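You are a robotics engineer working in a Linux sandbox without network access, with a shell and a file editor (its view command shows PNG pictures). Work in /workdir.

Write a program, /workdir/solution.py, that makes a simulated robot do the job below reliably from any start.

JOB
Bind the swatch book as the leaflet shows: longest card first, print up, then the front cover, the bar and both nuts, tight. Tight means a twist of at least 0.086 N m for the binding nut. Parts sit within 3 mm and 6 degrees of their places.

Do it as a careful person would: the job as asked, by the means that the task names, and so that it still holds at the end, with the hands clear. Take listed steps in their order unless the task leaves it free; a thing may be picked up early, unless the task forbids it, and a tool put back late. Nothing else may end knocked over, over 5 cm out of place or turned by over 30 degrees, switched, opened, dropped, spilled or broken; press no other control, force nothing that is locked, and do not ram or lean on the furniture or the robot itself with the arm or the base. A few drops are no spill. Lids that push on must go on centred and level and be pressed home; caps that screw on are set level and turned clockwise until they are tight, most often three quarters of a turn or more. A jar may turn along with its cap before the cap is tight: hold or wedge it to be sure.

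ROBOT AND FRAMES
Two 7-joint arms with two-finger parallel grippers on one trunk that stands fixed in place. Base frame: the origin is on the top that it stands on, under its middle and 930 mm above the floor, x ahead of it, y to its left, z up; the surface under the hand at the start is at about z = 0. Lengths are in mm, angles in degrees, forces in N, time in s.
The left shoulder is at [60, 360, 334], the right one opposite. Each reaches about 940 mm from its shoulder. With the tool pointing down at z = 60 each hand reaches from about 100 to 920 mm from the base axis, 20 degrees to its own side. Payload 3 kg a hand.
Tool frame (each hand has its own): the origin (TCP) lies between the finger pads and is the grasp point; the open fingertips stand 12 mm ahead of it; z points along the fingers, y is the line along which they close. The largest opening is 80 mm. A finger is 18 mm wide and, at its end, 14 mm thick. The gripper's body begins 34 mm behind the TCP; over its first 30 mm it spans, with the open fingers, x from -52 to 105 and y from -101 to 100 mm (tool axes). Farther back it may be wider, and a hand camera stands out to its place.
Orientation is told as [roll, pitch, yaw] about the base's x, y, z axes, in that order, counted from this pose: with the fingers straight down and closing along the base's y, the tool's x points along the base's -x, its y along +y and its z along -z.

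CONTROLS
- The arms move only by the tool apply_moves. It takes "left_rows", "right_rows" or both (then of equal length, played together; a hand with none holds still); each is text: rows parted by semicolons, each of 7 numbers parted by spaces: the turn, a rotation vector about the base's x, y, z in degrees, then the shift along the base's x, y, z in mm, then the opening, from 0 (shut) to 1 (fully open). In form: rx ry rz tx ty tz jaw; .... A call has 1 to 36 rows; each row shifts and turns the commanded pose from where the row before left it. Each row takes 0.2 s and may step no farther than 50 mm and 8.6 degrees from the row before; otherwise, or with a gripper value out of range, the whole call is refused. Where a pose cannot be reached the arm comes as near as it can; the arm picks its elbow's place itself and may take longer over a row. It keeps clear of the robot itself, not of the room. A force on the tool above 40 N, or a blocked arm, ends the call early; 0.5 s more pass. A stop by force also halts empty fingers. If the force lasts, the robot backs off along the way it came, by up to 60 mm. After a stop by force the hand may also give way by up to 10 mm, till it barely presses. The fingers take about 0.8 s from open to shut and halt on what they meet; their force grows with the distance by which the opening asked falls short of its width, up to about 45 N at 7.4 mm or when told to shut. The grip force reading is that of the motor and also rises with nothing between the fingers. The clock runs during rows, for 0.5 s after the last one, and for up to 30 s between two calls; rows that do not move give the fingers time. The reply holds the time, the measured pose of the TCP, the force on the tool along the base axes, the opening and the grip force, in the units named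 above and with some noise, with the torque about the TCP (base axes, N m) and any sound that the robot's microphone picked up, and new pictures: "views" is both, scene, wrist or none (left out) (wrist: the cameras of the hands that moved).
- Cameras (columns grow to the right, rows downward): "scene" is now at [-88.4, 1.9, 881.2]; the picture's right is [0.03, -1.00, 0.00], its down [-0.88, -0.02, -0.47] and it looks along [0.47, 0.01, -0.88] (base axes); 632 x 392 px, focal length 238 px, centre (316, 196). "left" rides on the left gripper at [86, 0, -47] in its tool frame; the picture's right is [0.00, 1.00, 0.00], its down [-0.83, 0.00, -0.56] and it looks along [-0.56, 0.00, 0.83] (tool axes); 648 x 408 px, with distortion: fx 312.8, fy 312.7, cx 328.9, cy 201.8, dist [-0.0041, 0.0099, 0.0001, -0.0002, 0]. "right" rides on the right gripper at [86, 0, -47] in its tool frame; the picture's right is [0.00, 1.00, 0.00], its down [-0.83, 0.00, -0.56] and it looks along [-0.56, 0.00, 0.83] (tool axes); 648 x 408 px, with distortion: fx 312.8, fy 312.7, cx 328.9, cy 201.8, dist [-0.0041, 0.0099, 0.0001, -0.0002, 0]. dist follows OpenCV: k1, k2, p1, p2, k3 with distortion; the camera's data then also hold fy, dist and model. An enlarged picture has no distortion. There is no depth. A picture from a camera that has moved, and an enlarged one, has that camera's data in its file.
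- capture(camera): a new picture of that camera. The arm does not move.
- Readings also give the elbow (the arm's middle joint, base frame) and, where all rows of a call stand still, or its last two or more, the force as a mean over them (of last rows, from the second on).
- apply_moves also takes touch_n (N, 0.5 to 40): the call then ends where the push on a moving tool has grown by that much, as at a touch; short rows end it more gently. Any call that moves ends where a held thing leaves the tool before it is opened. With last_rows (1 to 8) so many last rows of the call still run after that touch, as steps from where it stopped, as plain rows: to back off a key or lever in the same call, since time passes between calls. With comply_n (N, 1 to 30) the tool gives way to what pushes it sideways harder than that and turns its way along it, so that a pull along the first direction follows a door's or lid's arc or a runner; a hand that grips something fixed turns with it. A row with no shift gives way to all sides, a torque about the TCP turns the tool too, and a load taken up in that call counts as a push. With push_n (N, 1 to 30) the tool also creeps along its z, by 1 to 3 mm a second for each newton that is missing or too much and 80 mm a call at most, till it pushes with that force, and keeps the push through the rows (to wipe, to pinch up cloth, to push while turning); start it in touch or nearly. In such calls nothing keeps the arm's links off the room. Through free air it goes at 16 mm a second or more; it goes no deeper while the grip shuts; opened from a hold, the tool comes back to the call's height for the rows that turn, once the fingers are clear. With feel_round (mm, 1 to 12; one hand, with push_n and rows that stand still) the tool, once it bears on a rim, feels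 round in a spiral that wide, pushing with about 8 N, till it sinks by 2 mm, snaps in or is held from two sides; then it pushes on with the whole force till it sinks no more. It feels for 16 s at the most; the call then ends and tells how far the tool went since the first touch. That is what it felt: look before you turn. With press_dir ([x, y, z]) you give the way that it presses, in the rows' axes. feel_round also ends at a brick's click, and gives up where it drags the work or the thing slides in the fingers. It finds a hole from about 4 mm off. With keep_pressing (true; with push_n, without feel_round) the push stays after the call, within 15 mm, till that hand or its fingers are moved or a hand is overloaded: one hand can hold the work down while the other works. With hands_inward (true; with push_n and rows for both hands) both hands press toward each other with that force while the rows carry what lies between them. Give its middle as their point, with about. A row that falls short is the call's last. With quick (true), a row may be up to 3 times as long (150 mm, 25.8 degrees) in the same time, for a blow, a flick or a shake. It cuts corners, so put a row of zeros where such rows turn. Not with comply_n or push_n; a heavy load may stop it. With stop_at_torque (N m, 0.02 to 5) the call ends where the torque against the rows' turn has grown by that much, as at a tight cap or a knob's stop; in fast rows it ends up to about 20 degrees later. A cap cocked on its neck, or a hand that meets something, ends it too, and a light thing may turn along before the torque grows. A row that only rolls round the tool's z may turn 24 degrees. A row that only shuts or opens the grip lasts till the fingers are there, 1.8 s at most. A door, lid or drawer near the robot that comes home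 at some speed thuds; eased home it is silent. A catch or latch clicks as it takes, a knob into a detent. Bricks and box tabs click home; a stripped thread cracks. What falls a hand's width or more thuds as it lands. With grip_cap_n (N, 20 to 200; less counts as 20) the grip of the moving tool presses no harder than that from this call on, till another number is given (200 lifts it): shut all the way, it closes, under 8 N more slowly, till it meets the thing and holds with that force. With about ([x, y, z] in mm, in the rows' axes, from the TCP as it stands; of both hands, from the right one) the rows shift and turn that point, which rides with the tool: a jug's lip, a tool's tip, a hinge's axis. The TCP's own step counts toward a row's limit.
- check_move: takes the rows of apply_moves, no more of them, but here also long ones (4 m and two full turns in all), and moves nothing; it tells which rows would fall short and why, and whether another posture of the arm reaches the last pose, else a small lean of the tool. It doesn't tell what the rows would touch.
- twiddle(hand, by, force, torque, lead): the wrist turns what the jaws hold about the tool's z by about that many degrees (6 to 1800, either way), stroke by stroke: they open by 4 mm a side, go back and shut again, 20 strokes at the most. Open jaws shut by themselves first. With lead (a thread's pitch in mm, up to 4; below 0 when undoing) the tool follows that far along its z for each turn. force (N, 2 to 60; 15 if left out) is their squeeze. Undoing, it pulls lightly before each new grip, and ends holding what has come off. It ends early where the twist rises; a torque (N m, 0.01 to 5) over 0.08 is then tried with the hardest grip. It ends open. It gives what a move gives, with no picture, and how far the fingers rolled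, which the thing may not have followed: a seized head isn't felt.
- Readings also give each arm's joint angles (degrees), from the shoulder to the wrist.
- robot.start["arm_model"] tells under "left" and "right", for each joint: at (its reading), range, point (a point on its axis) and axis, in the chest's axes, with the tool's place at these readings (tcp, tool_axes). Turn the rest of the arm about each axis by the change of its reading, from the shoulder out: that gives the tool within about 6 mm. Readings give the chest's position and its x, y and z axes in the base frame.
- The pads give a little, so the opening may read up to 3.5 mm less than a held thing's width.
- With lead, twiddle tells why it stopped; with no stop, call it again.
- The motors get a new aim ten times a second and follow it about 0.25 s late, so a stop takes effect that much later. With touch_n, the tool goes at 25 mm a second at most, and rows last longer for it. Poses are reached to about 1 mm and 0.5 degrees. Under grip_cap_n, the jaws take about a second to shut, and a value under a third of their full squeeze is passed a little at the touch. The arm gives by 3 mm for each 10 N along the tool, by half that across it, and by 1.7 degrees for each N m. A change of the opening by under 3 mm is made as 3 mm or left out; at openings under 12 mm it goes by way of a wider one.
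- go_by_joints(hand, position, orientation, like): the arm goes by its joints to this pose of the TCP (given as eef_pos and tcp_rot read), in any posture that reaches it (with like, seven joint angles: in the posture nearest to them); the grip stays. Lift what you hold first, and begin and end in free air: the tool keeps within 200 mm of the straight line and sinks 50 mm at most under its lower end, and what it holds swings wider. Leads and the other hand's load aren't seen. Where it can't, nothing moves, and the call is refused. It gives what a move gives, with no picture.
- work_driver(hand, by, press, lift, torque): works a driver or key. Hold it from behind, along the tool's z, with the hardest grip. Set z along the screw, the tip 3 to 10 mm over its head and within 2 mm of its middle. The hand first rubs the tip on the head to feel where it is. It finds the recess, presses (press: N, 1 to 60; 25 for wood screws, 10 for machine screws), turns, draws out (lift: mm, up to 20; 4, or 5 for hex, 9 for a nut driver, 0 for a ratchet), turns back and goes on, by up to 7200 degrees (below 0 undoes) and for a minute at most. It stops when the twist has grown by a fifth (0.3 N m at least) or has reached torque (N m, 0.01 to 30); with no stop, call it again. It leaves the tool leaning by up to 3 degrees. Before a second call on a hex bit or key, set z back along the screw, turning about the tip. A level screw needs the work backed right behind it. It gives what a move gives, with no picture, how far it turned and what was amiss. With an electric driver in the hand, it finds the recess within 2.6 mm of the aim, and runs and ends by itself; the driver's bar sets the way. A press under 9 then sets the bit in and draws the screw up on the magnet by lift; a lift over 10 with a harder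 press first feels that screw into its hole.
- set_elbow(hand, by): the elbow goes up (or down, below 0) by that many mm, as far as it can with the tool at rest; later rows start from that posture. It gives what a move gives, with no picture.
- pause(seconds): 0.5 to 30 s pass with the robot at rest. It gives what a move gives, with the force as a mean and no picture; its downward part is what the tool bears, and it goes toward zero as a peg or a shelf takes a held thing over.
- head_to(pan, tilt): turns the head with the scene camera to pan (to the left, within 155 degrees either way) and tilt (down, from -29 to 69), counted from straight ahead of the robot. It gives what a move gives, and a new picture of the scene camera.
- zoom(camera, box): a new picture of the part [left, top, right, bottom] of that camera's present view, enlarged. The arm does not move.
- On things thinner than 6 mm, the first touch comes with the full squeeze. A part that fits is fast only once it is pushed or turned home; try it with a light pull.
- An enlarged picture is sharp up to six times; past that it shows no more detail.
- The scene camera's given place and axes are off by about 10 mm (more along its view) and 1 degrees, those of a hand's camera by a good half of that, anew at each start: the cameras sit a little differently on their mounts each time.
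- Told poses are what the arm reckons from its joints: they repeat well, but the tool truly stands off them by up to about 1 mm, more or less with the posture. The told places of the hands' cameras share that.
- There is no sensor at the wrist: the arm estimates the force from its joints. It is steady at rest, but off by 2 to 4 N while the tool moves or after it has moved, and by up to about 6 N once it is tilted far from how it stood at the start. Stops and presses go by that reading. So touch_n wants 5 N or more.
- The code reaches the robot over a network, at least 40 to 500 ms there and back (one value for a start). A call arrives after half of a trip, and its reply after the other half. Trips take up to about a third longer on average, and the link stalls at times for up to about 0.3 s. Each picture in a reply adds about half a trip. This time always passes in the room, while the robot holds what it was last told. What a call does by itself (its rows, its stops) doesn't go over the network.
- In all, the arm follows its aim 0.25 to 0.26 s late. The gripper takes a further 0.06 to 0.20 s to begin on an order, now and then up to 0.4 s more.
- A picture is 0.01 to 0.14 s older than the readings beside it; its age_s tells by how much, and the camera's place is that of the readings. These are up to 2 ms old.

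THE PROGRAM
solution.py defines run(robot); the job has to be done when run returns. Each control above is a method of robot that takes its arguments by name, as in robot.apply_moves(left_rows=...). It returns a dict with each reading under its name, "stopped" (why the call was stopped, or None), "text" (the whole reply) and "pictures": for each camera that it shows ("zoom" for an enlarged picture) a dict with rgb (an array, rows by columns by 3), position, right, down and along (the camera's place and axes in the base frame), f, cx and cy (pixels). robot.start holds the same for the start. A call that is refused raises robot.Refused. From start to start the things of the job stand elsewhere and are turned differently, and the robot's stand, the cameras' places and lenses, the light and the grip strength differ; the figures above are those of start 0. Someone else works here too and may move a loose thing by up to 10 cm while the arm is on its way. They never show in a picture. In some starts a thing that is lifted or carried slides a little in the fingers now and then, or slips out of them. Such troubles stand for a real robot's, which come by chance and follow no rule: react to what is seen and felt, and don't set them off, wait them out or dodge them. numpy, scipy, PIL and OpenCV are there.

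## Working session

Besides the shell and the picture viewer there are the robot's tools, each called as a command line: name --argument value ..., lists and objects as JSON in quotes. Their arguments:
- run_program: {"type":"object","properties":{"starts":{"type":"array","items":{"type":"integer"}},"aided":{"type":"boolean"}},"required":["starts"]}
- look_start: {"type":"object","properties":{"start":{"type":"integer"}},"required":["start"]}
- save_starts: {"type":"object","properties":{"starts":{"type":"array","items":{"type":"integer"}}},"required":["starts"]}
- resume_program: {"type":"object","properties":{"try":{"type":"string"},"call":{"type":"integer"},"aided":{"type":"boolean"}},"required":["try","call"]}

Start 0 reads:
time_s: 0.0
left_eef_pos: [552.2, 236.0, 295.9]
left_tcp_rot: [0.0, 0.0, 0.0]
left_force: [0.0, 0.0, 0.0]
left_wrist_torque: [0.0, 0.0, 0.0]
left_grip_width: 80.0
left_gripper_force: 0.0
left_joint angles: [9.1, -4.5, 5.0, 129.4, 0.5, 55.0, 13.8]
left_elbow: [115.1, 344.0, 655.1]
right_eef_pos: [531.2, -275.4, 315.1]
right_tcp_rot: [0.0, 0.0, 0.1]
right_force: [0.0, 0.0, 0.0]
right_wrist_torque: [0.0, 0.0, 0.0]
right_grip_width: 80.0
right_gripper_force: 0.2
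right_joint angles: [4.9, -10.7, 5.1, 133.3, 1.1, 57.3, 9.3]
right_elbow: [82.1, -350.8, 659.9]
chest position: [0.0, 0.1, 334.1]
chest axes: [[1.0, 0.0004, 0.0], [-0.0004, 1.0, 0.0], [0.0, 0.0, 1.0]]
head pan, tilt: [1.6, 61.8]
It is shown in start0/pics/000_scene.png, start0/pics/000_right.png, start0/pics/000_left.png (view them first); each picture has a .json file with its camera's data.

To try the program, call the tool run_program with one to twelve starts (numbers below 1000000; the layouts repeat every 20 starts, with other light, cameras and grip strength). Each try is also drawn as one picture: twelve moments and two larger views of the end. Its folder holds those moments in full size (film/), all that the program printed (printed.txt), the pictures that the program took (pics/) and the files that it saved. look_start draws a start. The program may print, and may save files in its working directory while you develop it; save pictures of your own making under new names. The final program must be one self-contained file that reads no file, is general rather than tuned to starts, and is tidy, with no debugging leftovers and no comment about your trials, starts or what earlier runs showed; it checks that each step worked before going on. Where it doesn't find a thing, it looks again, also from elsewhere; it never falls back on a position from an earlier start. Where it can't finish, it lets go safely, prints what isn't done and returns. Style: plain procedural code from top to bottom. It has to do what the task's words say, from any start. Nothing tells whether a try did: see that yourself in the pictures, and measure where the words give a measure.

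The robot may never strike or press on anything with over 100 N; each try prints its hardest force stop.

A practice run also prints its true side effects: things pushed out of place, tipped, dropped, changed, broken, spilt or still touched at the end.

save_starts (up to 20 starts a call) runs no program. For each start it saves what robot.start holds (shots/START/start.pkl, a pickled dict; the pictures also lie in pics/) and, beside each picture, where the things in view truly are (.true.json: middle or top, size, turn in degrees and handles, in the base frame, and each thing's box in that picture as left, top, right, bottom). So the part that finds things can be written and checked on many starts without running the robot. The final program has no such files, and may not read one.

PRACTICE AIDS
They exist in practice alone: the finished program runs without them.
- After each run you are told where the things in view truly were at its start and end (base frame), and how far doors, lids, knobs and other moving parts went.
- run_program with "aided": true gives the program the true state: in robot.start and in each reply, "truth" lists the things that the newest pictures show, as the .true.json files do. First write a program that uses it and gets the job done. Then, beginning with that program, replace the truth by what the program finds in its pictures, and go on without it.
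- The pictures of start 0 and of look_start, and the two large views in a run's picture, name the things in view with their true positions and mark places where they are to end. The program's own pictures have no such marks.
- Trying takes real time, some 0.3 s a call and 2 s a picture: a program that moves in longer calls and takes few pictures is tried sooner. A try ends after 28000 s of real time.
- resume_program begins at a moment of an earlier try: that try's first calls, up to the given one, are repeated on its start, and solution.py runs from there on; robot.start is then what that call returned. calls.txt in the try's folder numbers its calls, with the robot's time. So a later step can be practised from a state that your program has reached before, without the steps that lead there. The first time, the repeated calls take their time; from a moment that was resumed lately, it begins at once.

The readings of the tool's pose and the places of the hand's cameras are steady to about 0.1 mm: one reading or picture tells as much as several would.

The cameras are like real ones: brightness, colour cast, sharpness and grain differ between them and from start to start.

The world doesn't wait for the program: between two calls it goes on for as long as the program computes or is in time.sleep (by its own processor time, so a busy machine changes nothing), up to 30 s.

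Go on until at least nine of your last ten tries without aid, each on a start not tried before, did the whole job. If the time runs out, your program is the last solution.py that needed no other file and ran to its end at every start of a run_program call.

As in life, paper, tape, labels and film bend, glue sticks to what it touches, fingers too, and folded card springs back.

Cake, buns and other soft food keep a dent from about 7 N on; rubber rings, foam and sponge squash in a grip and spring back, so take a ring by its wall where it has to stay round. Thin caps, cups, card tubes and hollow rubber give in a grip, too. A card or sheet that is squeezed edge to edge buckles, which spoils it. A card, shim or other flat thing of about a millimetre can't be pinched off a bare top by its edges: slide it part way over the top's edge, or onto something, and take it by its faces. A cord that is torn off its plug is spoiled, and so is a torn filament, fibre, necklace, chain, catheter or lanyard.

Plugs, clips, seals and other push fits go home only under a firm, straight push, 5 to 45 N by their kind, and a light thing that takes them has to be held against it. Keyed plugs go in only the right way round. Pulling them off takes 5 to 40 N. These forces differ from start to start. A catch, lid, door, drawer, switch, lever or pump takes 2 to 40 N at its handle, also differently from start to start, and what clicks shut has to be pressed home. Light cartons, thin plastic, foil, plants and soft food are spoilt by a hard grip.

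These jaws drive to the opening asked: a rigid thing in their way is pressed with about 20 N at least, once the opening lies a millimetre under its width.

```bash
cd /workdir; ls -laR . | head -50; cat start0/pics/*.json; nproc; free -g; python3 -c "import cv2, numpy, scipy; print(cv2.__version__, numpy.__version__, scipy.__version__)"
```

```text
.:
total 16
drwxr-xr-x  4 agent agent 4096 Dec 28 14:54 .
drwxr-xr-x 22 root  root  4096 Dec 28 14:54 ..
drwxr-xr-x  2 agent agent 4096 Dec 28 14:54 pics
drwxr-xr-x  3 agent agent 4096 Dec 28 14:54 start0

./pics:
total 8
drwxr-xr-x 2 agent agent 4096 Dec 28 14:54 .
drwxr-xr-x 4 agent agent 4096 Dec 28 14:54 ..

./start0:
total 12
drwxr-xr-x 3 agent agent 4096 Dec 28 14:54 .
drwxr-xr-x 4 agent agent 4096 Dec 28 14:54 ..
drwxr-xr-x 2 agent agent 4096 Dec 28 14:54 pics

./start0/pics:
total 1168
drwxr-xr-x 2 agent agent   4096 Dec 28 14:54 .
drwxr-xr-x 3 agent agent   4096 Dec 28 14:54 ..
-rw-r--r-- 1 agent agent    266 Jan  1  1970 000_left.json
-rw-r--r-- 1 agent agent 363182 Jan  1  1970 000_left.png
-rw-r--r-- 1 agent agent    271 Jan  1  1970 000_right.json
-rw-r--r-- 1 agent agent 405260 Jan  1  1970 000_right.png
-rw-r--r-- 1 agent agent    192 Jan  1  1970 000_scene.json
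-rw-r--r-- 1 agent agent 404107 Jan  1  1970 000_scene.png
{"position": [466.2, 235.4, 343.2], "right": [-0.0012, 1.0, -0.0], "down": [0.8265, 0.001, 0.563], "along": [0.563, 0.0006, -0.8265], "f": 312.8, "cx": 328.9, "cy": 201.8, "fy": 312.7, "dist": [-0.0041, 0.0099, 0.0001, -0.0002, 0], "model": "radial", "age_s": 0.056}{"position": [444.7, -274.9, 362.1], "right": [-0.0018, 1.0, -0.001], "down": [0.8266, 0.002, 0.5628], "along": [0.5628, 0.0002, -0.8266], "f": 312.8, "cx": 328.9, "cy": 201.8, "fy": 312.7, "dist": [-0.0041, 0.0099, 0.0001, -0.0002, 0], "model": "radial", "age_s": 0.045}{"position": [-88.4, 1.9, 881.2], "right": [0.0275, -0.9996, 0.0], "down": [-0.8811, -0.0243, -0.4724], "along": [0.4722, 0.013, -0.8814], "f": 238.4, "cx": 316.0, "cy": 196.0, "age_s": 0.031}2
               total        used        free      shared  buff/cache   available
Mem:               3           0           3           0           0           3
Swap:              0           0           0
4.12.0 2.3.5 1.16.1
```

View /workdir/start0/pics/000_scene.png

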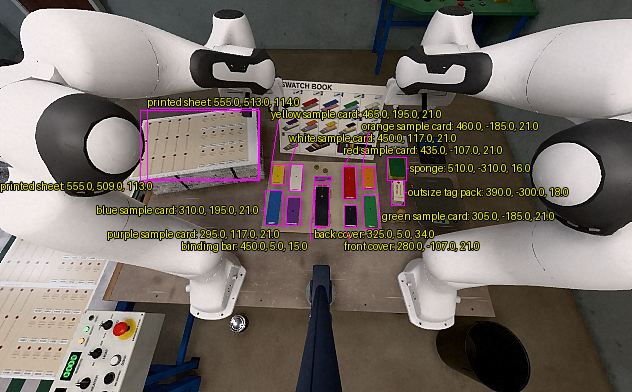

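View /workdir/start0/pics/000_right.png

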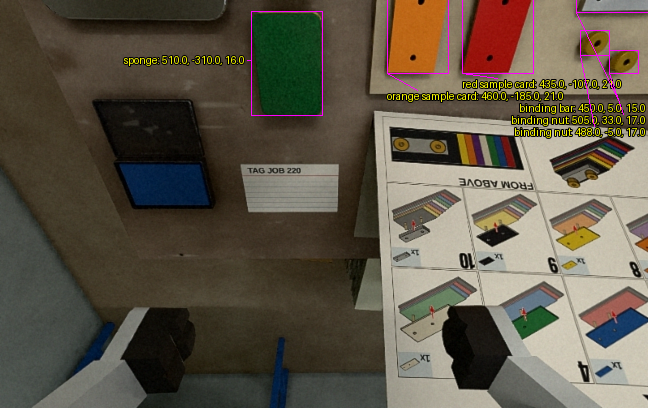

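View /workdir/start0/pics/000_left.png

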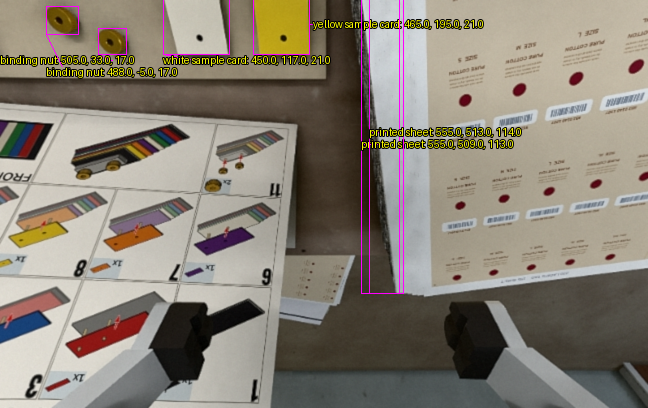

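save_starts --starts '[0,1,2,3,4,5,6,7,8,9,10,11,12,13,14,15,16,17,18,19]'

```text
shots/0: start.pkl, pics/000_scene.true.json, pics/000_right.true.json, pics/000_left.true.json
shots/1: start.pkl, pics/000_scene.true.json, pics/000_right.true.json, pics/000_left.true.json
shots/2: start.pkl, pics/000_scene.true.json, pics/000_right.true.json, pics/000_left.true.json
shots/3: start.pkl, pics/000_scene.true.json, pics/000_right.true.json, pics/000_left.true.json
shots/4: start.pkl, pics/000_scene.true.json, pics/000_right.true.json, pics/000_left.true.json
shots/5: start.pkl, pics/000_scene.true.json, pics/000_right.true.json, pics/000_left.true.json
shots/6: start.pkl, pics/000_scene.true.json, pics/000_right.true.json, pics/000_left.true.json
shots/7: start.pkl, pics/000_scene.true.json, pics/000_right.true.json, pics/000_left.true.json
shots/8: start.pkl, pics/000_scene.true.json, pics/000_right.true.json, pics/000_left.true.json
shots/9: start.pkl, pics/000_scene.true.json, pics/000_right.true.json, pics/000_left.true.json
shots/10: start.pkl, pics/000_scene.true.json, pics/000_right.true.json, pics/000_left.true.json
shots/11: start.pkl, pics/000_scene.true.json, pics/000_right.true.json, pics/000_left.true.json
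shots/12: start.pkl, pics/000_scene.true.json, pics/000_right.true.json, pics/000_left.true.json
shots/13: start.pkl, pics/000_scene.true.json, pics/000_right.true.json, pics/000_left.true.json
shots/14: start.pkl, pics/000_scene.true.json, pics/000_right.true.json, pics/000_left.true.json
shots/15: start.pkl, pics/000_scene.true.json, pics/000_right.true.json, pics/000_left.true.json
shots/16: start.pkl, pics/000_scene.true.json, pics/000_right.true.json, pics/000_left.true.json
shots/17: start.pkl, pics/000_scene.true.json, pics/000_right.true.json, pics/000_left.true.json
shots/18: start.pkl, pics/000_scene.true.json, pics/000_right.true.json, pics/000_left.true.json
shots/19: start.pkl, pics/000_scene.true.json, pics/000_right.true.json, pics/000_left.true.json
```

```bash
cd /workdir; ls -R shots/0; cat shots/0/pics/000_scene.true.json; echo; cat shots/0/pics/000_right.true.json; python3 -c "
import pickle
d=pickle.load(open('shots/0/start.pkl','rb'))
for k,v in d.items():
    if k!='pictures': print(k, v)
for k,v in d['pictures'].items():
    print(k,{a:(b if a!='rgb' else b.shape) for a,b in v.items()})
"
```

```text
shots/0:
pics
start.pkl

shots/0/pics:
000_left.json
000_left.png
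000_left.true.json
000_right.json
000_right.png
000_right.true.json
000_scene.json
000_scene.png
000_scene.true.json
{"time_s": 0.0, "things": [{"name": "back cover", "centre": [325.0, 5.0, 34.0], "size": [54.0, 170.0, 46.0], "yaw": -90.0, "tilt": 0, "foot_top_z": [11.0, 58.0], "box": [314, 184, 329, 226]}, {"name": "red sample card", "centre": [435.0, -107.0, 21.0], "size": [48.0, 160.0, 3.0], "yaw": -90.0, "tilt": 0, "foot_top_z": [19.0, 22.0], "box": [343, 166, 356, 199]}, {"name": "blue sample card", "centre": [310.0, 195.0, 21.0], "size": [48.0, 150.0, 3.0], "yaw": -90.0, "tilt": 0, "foot_top_z": [19.0, 22.0], "box": [265, 190, 282, 225]}, {"name": "green sample card", "centre": [305.0, -185.0, 21.0], "size": [48.0, 140.0, 3.0], "yaw": -90.0, "tilt": 0, "foot_top_z": [19.0, 22.0], "box": [363, 195, 378, 228]}, {"name": "white sample card", "centre": [450.0, 117.0, 21.0], "size": [48.0, 130.0, 3.0], "yaw": -90.0, "tilt": 0, "foot_top_z": [19.0, 22.0], "box": [289, 164, 303, 191]}, {"name": "purple sample card", "centre": [295.0, 117.0, 21.0], "size": [48.0, 120.0, 3.0], "yaw": -90.0, "tilt": 0, "foot_top_z": [19.0, 22.0], "box": [286, 197, 300, 225]}, {"name": "orange sample card", "centre": [460.0, -185.0, 21.0], "size": [48.0, 110.0, 3.0], "yaw": -90.0, "tilt": 0, "foot_top_z": [19.0, 22.0], "box": [362, 166, 375, 189]}, {"name": "yellow sample card", "centre": [465.0, 195.0, 21.0], "size": [48.0, 100.0, 3.0], "yaw": -90.0, "tilt": 0, "foot_top_z": [19.0, 22.0], "box": [271, 164, 285, 184]}, {"name": "front cover", "centre": [280.0, -107.0, 21.0], "size": [48.0, 90.0, 3.0], "yaw": -90.0, "tilt": 0, "foot_top_z": [19.0, 22.0], "box": [344, 205, 357, 227]}, {"name": "binding bar", "centre": [450.0, 5.0, 15.0], "size": [22.0, 72.0, 8.0], "yaw": 0.0, "tilt": 0, "foot_top_z":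 [11.0, 19.0], "box": [314, 176, 331, 181]}, {"name": "binding nut", "centre": [505.0, 33.0, 17.0], "size": [20.0, 20.0, 12.0], "yaw": -90.0, "tilt": 0, "foot_top_z": [11.0, 23.0]}, {"name": "binding nut", "centre": [488.0, -5.0, 17.0], "size": [20.0, 20.0, 12.0], "yaw": 88.0, "tilt": 0, "foot_top_z": [11.0, 23.0]}, {"name": "sponge", "centre": [510.0, -310.0, 16.0], "corners": [[465.0, -280.0, 29.0], [465.0, -340.0, 3.0], [555.0, -340.0, 3.0], [555.0, -280.0, 3.0]], "top_z": 32.0, "box": [387, 157, 406, 180]}, {"name": "printed sheet", "centre": [555.0, 509.0, 113.0], "corners": [[359.0, 702.0, 113.0], [452.0, 255.0, 113.0], [750.0, 316.0, 113.0], [658.0, 764.0, 113.0]], "top_z": 113.0, "own_corners": [[750.0, 316.0, 113.0], [658.0, 764.0, 113.0], [359.0, 702.0, 113.0], [452.0, 255.0, 113.0]], "lies_open": 1.0, "box": [140, 110, 259, 180]}, {"name": "outsize tag pack", "centre": [390.0, -300.0, 18.0], "size": [92.0, 39.0, 36.0], "yaw": 174.0, "tilt": 0, "foot_top_z": [0.0, 36.0], "box": [391, 180, 404, 205]}, {"name": "printed sheet", "centre": [555.0, 513.0, 114.0], "corners": [[361.0, 707.0, 114.0], [450.0, 259.0, 114.0], [749.0, 318.0, 114.0], [660.0, 766.0, 114.0]], "top_z": 114.0, "own_corners": [[749.0, 318.0, 114.0], [660.0, 766.0, 114.0], [361.0, 707.0, 114.0], [450.0, 259.0, 114.0]], "lies_open": 1.0, "box": [147, 108, 258, 179]}]}
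{"time_s": 0.0, "things": [{"name": "back cover", "centre": [325.0, 5.0, 34.0], "size": [54.0, 170.0, 46.0], "yaw": -90.0, "tilt": 0, "foot_top_z": [11.0, 58.0]}, {"name": "red sample card", "centre": [435.0, -107.0, 21.0], "size": [48.0, 160.0, 3.0], "yaw": -90.0, "tilt": 0, "foot_top_z": [19.0, 22.0], "box": [462, -6, 533, 73]}, {"name": "blue sample card", "centre": [310.0, 195.0, 21.0], "size": [48.0, 150.0, 3.0], "yaw": -90.0, "tilt": 0, "foot_top_z": [19.0, 22.0]}, {"name": "green sample card", "centre": [305.0, -185.0, 21.0], "size": [48.0, 140.0, 3.0], "yaw": -90.0, "tilt": 0, "foot_top_z": [19.0, 22.0]}, {"name": "white sample card", "centre": [450.0, 117.0, 21.0], "size": [48.0, 130.0, 3.0], "yaw": -90.0, "tilt": 0, "foot_top_z": [19.0, 22.0]}, {"name": "purple sample card", "centre": [295.0, 117.0, 21.0], "size": [48.0, 120.0, 3.0], "yaw": -90.0, "tilt": 0, "foot_top_z": [19.0, 22.0]}, {"name": "orange sample card", "centre": [460.0, -185.0, 21.0], "size": [48.0, 110.0, 3.0], "yaw": -90.0, "tilt": 0, "foot_top_z": [19.0, 22.0], "box": [387, -6, 448, 73]}, {"name": "yellow sample card", "centre": [465.0, 195.0, 21.0], "size": [48.0, 100.0, 3.0], "yaw": -90.0, "tilt": 0, "foot_top_z": [19.0, 22.0]}, {"name": "front cover", "centre": [280.0, -107.0, 21.0], "size": [48.0, 90.0, 3.0], "yaw": -90.0, "tilt": 0, "foot_top_z": [19.0, 22.0]}, {"name": "binding bar", "centre": [450.0, 5.0, 15.0], "size": [22.0, 72.0, 8.0], "yaw": 0.0, "tilt": 0, "foot_top_z": [11.0, 19.0], "box": [576, -9, 662, 12]}, {"name": "binding nut", "centre": [505.0, 33.0, 17.0], "size": [20.0, 20.0, 12.0], "yaw": -90.0, "tilt": 0, "foot_top_z": [11.0, 23.0], "box": [609, 50, 638, 73]}, {"name": "binding nut", "centre": [488.0, -5.0, 17.0], "size": [20.0, 20.0, 12.0], "yaw": 88.0, "tilt": 0, "foot_top_z":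 [11.0, 23.0], "box": [580, 30, 609, 55]}, {"name": "sponge", "centre": [510.0, -310.0, 16.0], "corners": [[465.0, -280.0, 29.0], [465.0, -340.0, 3.0], [555.0, -340.0, 3.0], [555.0, -280.0, 3.0]], "top_z": 32.0, "box": [251, 11, 322, 115]}, {"name": "printed sheet", "centre": [555.0, 509.0, 113.0], "corners": [[359.0, 702.0, 113.0], [452.0, 255.0, 113.0], [750.0, 316.0, 113.0], [658.0, 764.0, 113.0]], "top_z": 113.0, "own_corners": [[750.0, 316.0, 113.0], [658.0, 764.0, 113.0], [359.0, 702.0, 113.0], [452.0, 255.0, 113.0]], "lies_open": 1.0}, {"name": "outsize tag pack", "centre": [390.0, -300.0, 18.0], "size": [92.0, 39.0, 36.0], "yaw": 174.0, "tilt": 0, "foot_top_z": [0.0, 36.0]}, {"name": "printed sheet", "centre": [555.0, 513.0, 114.0], "corners": [[361.0, 707.0, 114.0], [450.0, 259.0, 114.0], [749.0, 318.0, 114.0], [660.0, 766.0, 114.0]], "top_z": 114.0, "own_corners": [[749.0, 318.0, 114.0], [660.0, 766.0, 114.0], [361.0, 707.0, 114.0], [450.0, 259.0, 114.0]], "lies_open": 1.0}]}stopped None
text time_s: 0.0
left_eef_pos: [552.2, 236.0, 295.9]
left_tcp_rot: [0.0, 0.0, 0.0]
left_force: [0.0, 0.0, 0.0]
left_wrist_torque: [0.0, 0.0, 0.0]
left_grip_width: 80.0
left_gripper_force: 0.0
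left_joint angles: [9.1, -4.5, 5.0, 129.4, 0.5, 55.0, 13.8]
left_elbow: [115.1, 344.0, 655.1]
right_eef_pos: [531.2, -275.4, 315.1]
right_tcp_rot: [0.0, 0.0, 0.1]
right_force: [0.0, 0.0, 0.0]
right_wrist_torque: [0.0, 0.0, 0.0]
right_grip_width: 80.0
right_gripper_force: 0.2
right_joint angles: [4.9, -10.7, 5.1, 133.3, 1.1, 57.3, 9.3]
right_elbow: [82.1, -350.8, 659.9]
chest position: [0.0, 0.1, 334.1]
chest axes: [[1.0, 0.0004, 0.0], [-0.0004, 1.0, 0.0], [0.0, 0.0, 1.0]]
head pan, tilt: [1.6, 61.8]
time_s 0.0
left_eef_pos [552.2, 236.0, 295.9]
left_tcp_rot [0.0, 0.0, 0.0]
left_force [0.0, 0.0, 0.0]
left_wrist_torque [0.0, 0.0, 0.0]
left_grip_width 80.0
left_gripper_force 0.0
left_joint angles [9.1, -4.5, 5.0, 129.4, 0.5, 55.0, 13.8]
left_elbow [115.1, 344.0, 655.1]
right_eef_pos [531.2, -275.4, 315.1]
right_tcp_rot [0.0, 0.0, 0.1]
right_force [0.0, 0.0, 0.0]
right_wrist_torque [0.0, 0.0, 0.0]
right_grip_width 80.0
right_gripper_force 0.2
right_joint angles [4.9, -10.7, 5.1, 133.3, 1.1, 57.3, 9.3]
right_elbow [82.1, -350.8, 659.9]
chest position [0.0, 0.1, 334.1]
chest axes [[1.0, 0.0004, 0.0], [-0.0004, 1.0, 0.0], [0.0, 0.0, 1.0]]
head pan, tilt [1.6, 61.8]
arm_model {'left': {'at': [9.13, -4.47, 4.96, 129.42, 0.46, 55.02, 13.81], 'range': [[-164.0, 164.0], [-99.0, 99.0], [-164.0, 164.0], [6.0, 174.0], [-164.0, 164.0], [-33.0, 179.0], [-209.0, 119.0]], 'point': [[60.0, 360.0, 0.0], [60.0, 360.0, 0.0], [35.7, 363.9, 315.1], [115.5, 343.9, 321.5], [466.8, 256.8, 169.0], [466.8, 256.8, 169.0], [552.3, 235.8, 62.0]], 'axis': [[0.0, 0.0, -1.0], [0.1588, 0.9873, 0.0], [0.0769, -0.0124, -0.997], [0.2433, 0.9699, 0.0067], [-0.7958, 0.1956, 0.5731], [0.2389, 0.9711, 0.0002], [-0.0003, -0.0001, 1.0]], 'slides': [False, False, False, False, False, False, False], 'tcp': [552.3, 235.8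, -38.0], 'tool_axes': [[-1.0, 0.0001, -0.0003], [0.0001, 1.0, 0.0002], [0.0003, 0.0001, -1.0]]}, 'right': {'at': [4.92, -10.67, 5.07, 133.3, 1.1, 57.32, 9.28], 'range': [[-164.0, 164.0], [-99.0, 99.0], [-164.0, 164.0], [6.0, 174.0], [-164.0, 164.0], [-33.0, 179.0], [-209.0, 119.0]], 'point': [[60.0, -360.0, 0.0], [60.0, -360.0, 0.0], [1.7, -365.0, 310.6], [81.6, -350.8, 325.8], [444.2, -289.8, 188.0], [444.2, -289.8, 188.0], [531.1, -275.5, 81.0]], 'axis': [[0.0, 0.0, 1.0], [-0.0858, 0.9963, 0.0], [-0.1844, -0.0159, 0.9827], [-0.172, 0.985, -0.0164], [0.8308, 0.1361, -0.5397], [-0.1618, 0.9868, -0.0002], [0.0002, -0.0002, -1.0]], 'slides': [False, False, False, False, False, False, False], 'tcp': [531.1, -275.6, -19.0], 'tool_axes': [[-1.0, -0.0006, -0.0002], [-0.0006, 1.0, -0.0002], [0.0002, -0.0002, -1.0]]}}
scene {'position': array([-88.4,   1.9, 881.2]), 'right': array([ 0.0275, -0.9996,  0.    ]), 'down': array([-0.8811, -0.0243, -0.4724]), 'along': array([ 0.4722,  0.013 , -0.8814]), 'f': 238.4, 'cx': 316.0, 'cy': 196.0, 'age_s': 0.031, 'rgb': (392, 632, 3)}
right {'position': array([ 444.7, -274.9,  362.1]), 'right': array([-0.0018,  1.    , -0.001 ]), 'down': array([0.8266, 0.002 , 0.5628]), 'along': array([ 5.628e-01,  2.000e-04, -8.266e-01]), 'f': 312.8, 'cx': 328.9, 'cy': 201.8, 'fy': 312.7, 'dist': array([-0.0041,  0.0099,  0.0001, -0.0002,  0.    ]), 'model': 'radial', 'age_s': 0.045, 'rgb': (408, 648, 3)}
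left {'position': array([466.2, 235.4, 343.2]), 'right': array([-0.0012,  1.    , -0.    ]), 'down': array([0.8265, 0.001 , 0.563 ]), 'along': array([ 5.630e-01,  6.000e-04, -8.265e-01]), 'f': 312.8, 'cx': 328.9, 'cy': 201.8, 'fy': 312.7, 'dist': array([-0.0041,  0.0099,  0.0001, -0.0002,  0.    ]), 'model': 'radial', 'age_s': 0.056, 'rgb': (408, 648, 3)}
```

```bash
cd /workdir; python3 -c "
import json
for s in range(20):
    d=json.load(open(f'shots/{s}/pics/000_scene.true.json'))
    print('---',s)
    for t in d['things']:
        print('  ',t['name'],t['centre'],t.get('size'),t.get('yaw'),t.get('tilt'),t.get('foot_top_z'))
" > /tmp/all.txt; head -120 /tmp/all.txt
python3 -c "
import pickle,cv2,numpy as np
ims=[]
for s in range(20):
    d=pickle.load(open(f'/workdir/shots/{s}/start.pkl','rb'))
    im=d['pictures']['scene']['rgb'][50:290,170:470]
    ims.append(cv2.resize(im,None,fx=1.3,fy=1.3,interpolation=cv2.INTER_CUBIC))
M=np.vstack([np.hstack(ims[i*5:i*5+5]) for i in range(4)])
cv2.imwrite('/workdir/pics/all_scene.png',M[:,:,::-1])
"
```

```text
--- 0
   back cover [325.0, 5.0, 34.0] [54.0, 170.0, 46.0] -90.0 0 [11.0, 58.0]
   red sample card [435.0, -107.0, 21.0] [48.0, 160.0, 3.0] -90.0 0 [19.0, 22.0]
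   blue sample card [310.0, 195.0, 21.0] [48.0, 150.0, 3.0] -90.0 0 [19.0, 22.0]
   green sample card [305.0, -185.0, 21.0] [48.0, 140.0, 3.0] -90.0 0 [19.0, 22.0]
   white sample card [450.0, 117.0, 21.0] [48.0, 130.0, 3.0] -90.0 0 [19.0, 22.0]
   purple sample card [295.0, 117.0, 21.0] [48.0, 120.0, 3.0] -90.0 0 [19.0, 22.0]
   orange sample card [460.0, -185.0, 21.0] [48.0, 110.0, 3.0] -90.0 0 [19.0, 22.0]
   yellow sample card [465.0, 195.0, 21.0] [48.0, 100.0, 3.0] -90.0 0 [19.0, 22.0]
   front cover [280.0, -107.0, 21.0] [48.0, 90.0, 3.0] -90.0 0 [19.0, 22.0]
   binding bar [450.0, 5.0, 15.0] [22.0, 72.0, 8.0] 0.0 0 [11.0, 19.0]
   binding nut [505.0, 33.0, 17.0] [20.0, 20.0, 12.0] -90.0 0 [11.0, 23.0]
   binding nut [488.0, -5.0, 17.0] [20.0, 20.0, 12.0] 88.0 0 [11.0, 23.0]
   sponge [510.0, -310.0, 16.0] None None None None
   printed sheet [555.0, 509.0, 113.0] None None None None
   outsize tag pack [390.0, -300.0, 18.0] [92.0, 39.0, 36.0] 174.0 0 [0.0, 36.0]
   printed sheet [555.0, 513.0, 114.0] None None None None
--- 1
   back cover [325.0, -45.0, 34.0] [54.0, 170.0, 46.0] -90.0 0 [11.0, 58.0]
   red sample card [435.0, -157.0, 21.0] [48.0, 160.0, 3.0] -90.0 0 [19.0, 22.0]
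   blue sample card [310.0, 145.0, 21.0] [48.0, 150.0, 3.0] -90.0 0 [19.0, 22.0]
   green sample card [305.0, -235.0, 21.0] [48.0, 140.0, 3.0] -90.0 0 [19.0, 22.0]
   white sample card [450.0, 67.0, 21.0] [48.0, 130.0, 3.0] -90.0 0 [19.0, 22.0]
   purple sample card [295.0, 67.0, 21.0] [48.0, 120.0, 3.0] -90.0 0 [19.0, 22.0]
   orange sample card [460.0, -235.0, 21.0] [48.0, 110.0, 3.0] -90.0 0 [19.0, 22.0]
   yellow sample card [465.0, 145.0, 21.0] [48.0, 100.0, 3.0] -90.0 0 [19.0, 22.0]
   front cover [280.0, -157.0, 21.0] [48.0, 90.0, 3.0] -90.0 0 [19.0, 22.0]
   binding bar [450.0, -45.0, 15.0] [22.0, 72.0, 8.0] 0.0 0 [11.0, 19.0]
   binding nut [505.0, -17.0, 17.0] [20.0, 20.0, 12.0] -90.0 0 [11.0, 23.0]
   binding nut [505.0, -73.0, 17.0] [20.0, 20.0, 12.0] -90.0 0 [11.0, 23.0]
   sponge [510.0, -360.0, 16.0] None None None None
   outsize tag pack [390.0, -350.0, 18.0] [92.0, 39.0, 36.0] 174.0 0 [0.0, 36.0]
   swatch book leaflet [679.0, -33.0, 133.0] [420.0, 193.0, 265.0] -90.0 0 [0.0, 265.0]
   rubber stamp [280.0, -340.0, 39.0] [62.0, 32.0, 78.0] -90.0 0 [0.0, 78.0]
--- 2
   back cover [325.0, 5.0, 34.0] [54.0, 170.0, 46.0] -90.0 0 [11.0, 58.0]
   red sample card [435.0, -107.0, 21.0] [48.0, 160.0, 3.0] -90.0 0 [19.0, 22.0]
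   blue sample card [310.0, 195.0, 21.0] [48.0, 150.0, 3.0] -90.0 0 [19.0, 22.0]
   green sample card [305.0, -185.0, 21.0] [48.0, 140.0, 3.0] -90.0 0 [19.0, 22.0]
   white sample card [450.0, 117.0, 21.0] [48.0, 130.0, 3.0] -90.0 0 [19.0, 22.0]
   purple sample card [295.0, 117.0, 21.0] [48.0, 120.0, 3.0] -90.0 0 [19.0, 22.0]
   orange sample card [460.0, -185.0, 21.0] [48.0, 110.0, 3.0] -90.0 0 [19.0, 22.0]
   yellow sample card [465.0, 195.0, 21.0] [48.0, 100.0, 3.0] -90.0 0 [19.0, 22.0]
   front cover [280.0, -107.0, 21.0] [48.0, 90.0, 3.0] -90.0 0 [19.0, 22.0]
   binding bar [450.0, 5.0, 15.0] [22.0, 72.0, 8.0] 0.0 0 [11.0, 19.0]
   printed sheet [555.0, 509.0, 113.0] None None None None
   printed sheet [555.0, 512.0, 114.0] None None None None
   printed sheet [555.0, 516.0, 115.0] None None None None
   printed sheet bundle [556.0, 509.0, 102.0] [457.0, 308.0, 23.0] 101.0 0 [90.0, 113.0]
   printed sheet [555.0, 519.0, 115.0] None None None None
   printed sheet [555.0, 522.0, 116.0] None None None None
--- 3
   back cover [325.0, 5.0, 34.0] [54.0, 170.0, 46.0] -90.0 0 [11.0, 58.0]
   red sample card [435.0, -107.0, 21.0] [48.0, 160.0, 3.0] -90.0 0 [19.0, 22.0]
   blue sample card [310.0, 195.0, 21.0] [48.0, 150.0, 3.0] -90.0 0 [19.0, 22.0]
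   green sample card [305.0, -185.0, 21.0] [48.0, 140.0, 3.0] -90.0 0 [19.0, 22.0]
   white sample card [450.0, 117.0, 21.0] [48.0, 130.0, 3.0] -90.0 0 [19.0, 22.0]
   purple sample card [295.0, 117.0, 21.0] [48.0, 120.0, 3.0] -90.0 0 [19.0, 22.0]
   orange sample card [460.0, -185.0, 21.0] [48.0, 110.0, 3.0] -90.0 0 [19.0, 22.0]
   yellow sample card [465.0, 195.0, 21.0] [48.0, 100.0, 3.0] -90.0 0 [19.0, 22.0]
   front cover [280.0, -107.0, 21.0] [48.0, 90.0, 3.0] -90.0 0 [19.0, 22.0]
   binding bar [450.0, 5.0, 15.0] [22.0, 72.0, 8.0] 0.0 0 [11.0, 19.0]
   swatch book leaflet [663.0, -27.0, 133.0] [420.0, 193.0, 265.0] -91.0 0 [0.0, 265.0]
   sponge [510.0, -310.0, 16.0] None None None None
   job card [670.0, -320.0, 0.0] None None None None
   outsize tag pack [390.0, -300.0, 18.0] [92.0, 39.0, 36.0] 174.0 0 [0.0, 36.0]
   printed sheet [555.0, 509.0, 113.0] None None None None
   printed sheet [555.0, 512.0, 114.0] None None None None
--- 4
   back cover [325.0, 55.0, 34.0] [54.0, 170.0, 46.0] -90.0 0 [11.0, 58.0]
   red sample card [435.0, -57.0, 21.0] [48.0, 160.0, 3.0] -90.0 0 [19.0, 22.0]
   blue sample card [310.0, 245.0, 21.0] [48.0, 150.0, 3.0] -90.0 0 [19.0, 22.0]
   green sample card [305.0, -135.0, 21.0] [48.0, 140.0, 3.0] -90.0 0 [19.0, 22.0]
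   white sample card [450.0, 167.0, 21.0] [48.0, 130.0, 3.0] -90.0 0 [19.0, 22.0]
   purple sample card [295.0, 167.0, 21.0] [48.0, 120.0, 3.0] -90.0 0 [19.0, 22.0]
   orange sample card [460.0, -135.0, 21.0] [48.0, 110.0, 3.0] -90.0 0 [19.0, 22.0]
   yellow sample card [465.0, 245.0, 21.0] [48.0, 100.0, 3.0] -90.0 0 [19.0, 22.0]
   front cover [280.0, -57.0, 21.0] [48.0, 90.0, 3.0] -90.0 0 [19.0, 22.0]
   binding bar [450.0, 55.0, 15.0] [22.0, 72.0, 8.0] 0.0 0 [11.0, 19.0]
   binding nut [523.0, 75.0, 17.0] [20.0, 20.0, 12.0] 78.0 0 [11.0, 23.0]
   binding nut [505.0, 27.0, 17.0] [20.0, 20.0, 12.0] -90.0 0 [11.0, 23.0]
   printed sheet [555.0, 559.0, 113.0] None None None None
   printed sheet [555.0, 562.0, 114.0] None None None None
   printed sheet [555.0, 566.0, 115.0] None None None None
   printed sheet [555.0, 569.0, 115.0] None None None None
--- 5
   back cover [325.0, -45.0, 34.0] [54.0, 170.0, 46.0] -90.0 0 [11.0, 58.0]
   red sample card [435.0, -157.0, 21.0] [48.0, 160.0, 3.0] -90.0 0 [19.0, 22.0]
   blue sample card [310.0, 145.0, 21.0] [48.0, 150.0, 3.0] -90.0 0 [19.0, 22.0]
   green sample card [305.0, -235.0, 21.0] [48.0, 140.0, 3.0] -90.0 0 [19.0, 22.0]
   white sample card [450.0, 67.0, 21.0] [48.0, 130.0, 3.0] -90.0 0 [19.0, 22.0]
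   purple sample card [295.0, 67.0, 21.0] [48.0, 120.0, 3.0] -90.0 0 [19.0, 22.0]
   orange sample card [460.0, -235.0, 21.0] [48.0, 110.0, 3.0] -90.0 0 [19.0, 22.0]
   yellow sample card [465.0, 145.0, 21.0] [48.0, 100.0, 3.0] -90.0 0 [19.0, 22.0]
   front cover [280.0, -157.0, 21.0] [48.0, 90.0, 3.0] -90.0 0 [19.0, 22.0]
   binding bar [450.0, -45.0, 15.0] [22.0, 72.0, 8.0] 0.0 0 [11.0, 19.0]
   binding nut [505.0, -1.0, 17.0] [20.0, 20.0, 12.0] 113.0 0 [11.0, 23.0]
   binding nut [505.0, -73.0, 17.0] [20.0, 20.0, 12.0] -90.0 0 [11.0, 23.0]
   sponge [510.0, -360.0, 16.0] None None None None
   outsize tag pack [390.0, -350.0, 18.0] [92.0, 39.0, 36.0] 174.0 0 [0.0, 36.0]
   swatch book leaflet [669.0, -45.0, 133.0] [420.0, 193.0, 265.0] -92.0 0 [0.0, 265.0]
   rubber stamp [280.0, -340.0, 39.0] [62.0, 32.0, 78.0] -90.0 0 [0.0, 78.0]
--- 6
   back cover [325.0, 5.0, 34.0] [54.0, 170.0, 46.0] -90.0 0 [11.0, 58.0]
   red sample card [435.0, -107.0, 21.0] [48.0, 160.0, 3.0] -90.0 0 [19.0, 22.0]
   blue sample card [310.0, 195.0, 21.0] [48.0, 150.0, 3.0] -90.0 0 [19.0, 22.0]
   green sample card [305.0, -185.0, 21.0] [48.0, 140.0, 3.0] -90.0 0 [19.0, 22.0]
   white sample card [450.0, 117.0, 21.0] [48.0, 130.0, 3.0] -90.0 0 [19.0, 22.0]
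   purple sample card [295.0, 117.0, 21.0] [48.0, 120.0, 3.0] -90.0 0 [19.0, 22.0]
   orange sample card [460.0, -185.0, 21.0] [48.0, 110.0, 3.0] -90.0 0 [19.0, 22.0]
   yellow sample card [465.0, 195.0, 21.0] [48.0, 100.0, 3.0] -90.0 0 [19.0, 22.0]
   front cover [280.0, -107.0, 21.0] [48.0, 90.0, 3.0] -90.0 0 [19.0, 22.0]
   binding bar [450.0, 5.0, 15.0] [22.0, 72.0, 8.0] 0.0 0 [11.0, 19.0]
   binding nut [505.0, 33.0, 17.0] [20.0, 20.0, 12.0] -90.0 0 [11.0, 23.0]
   binding nut [486.0, -33.0, 17.0] [20.0, 20.0, 12.0] -174.0 0 [11.0, 23.0]
   printed sheet [555.0, 509.0, 113.0] None None None None
   printed sheet [555.0, 512.0, 114.0] None None None None
   printed sheet [555.0, 516.0, 115.0] None None None None
   printed sheet [555.0, 519.0, 115.0] None None None None
--- 7
```

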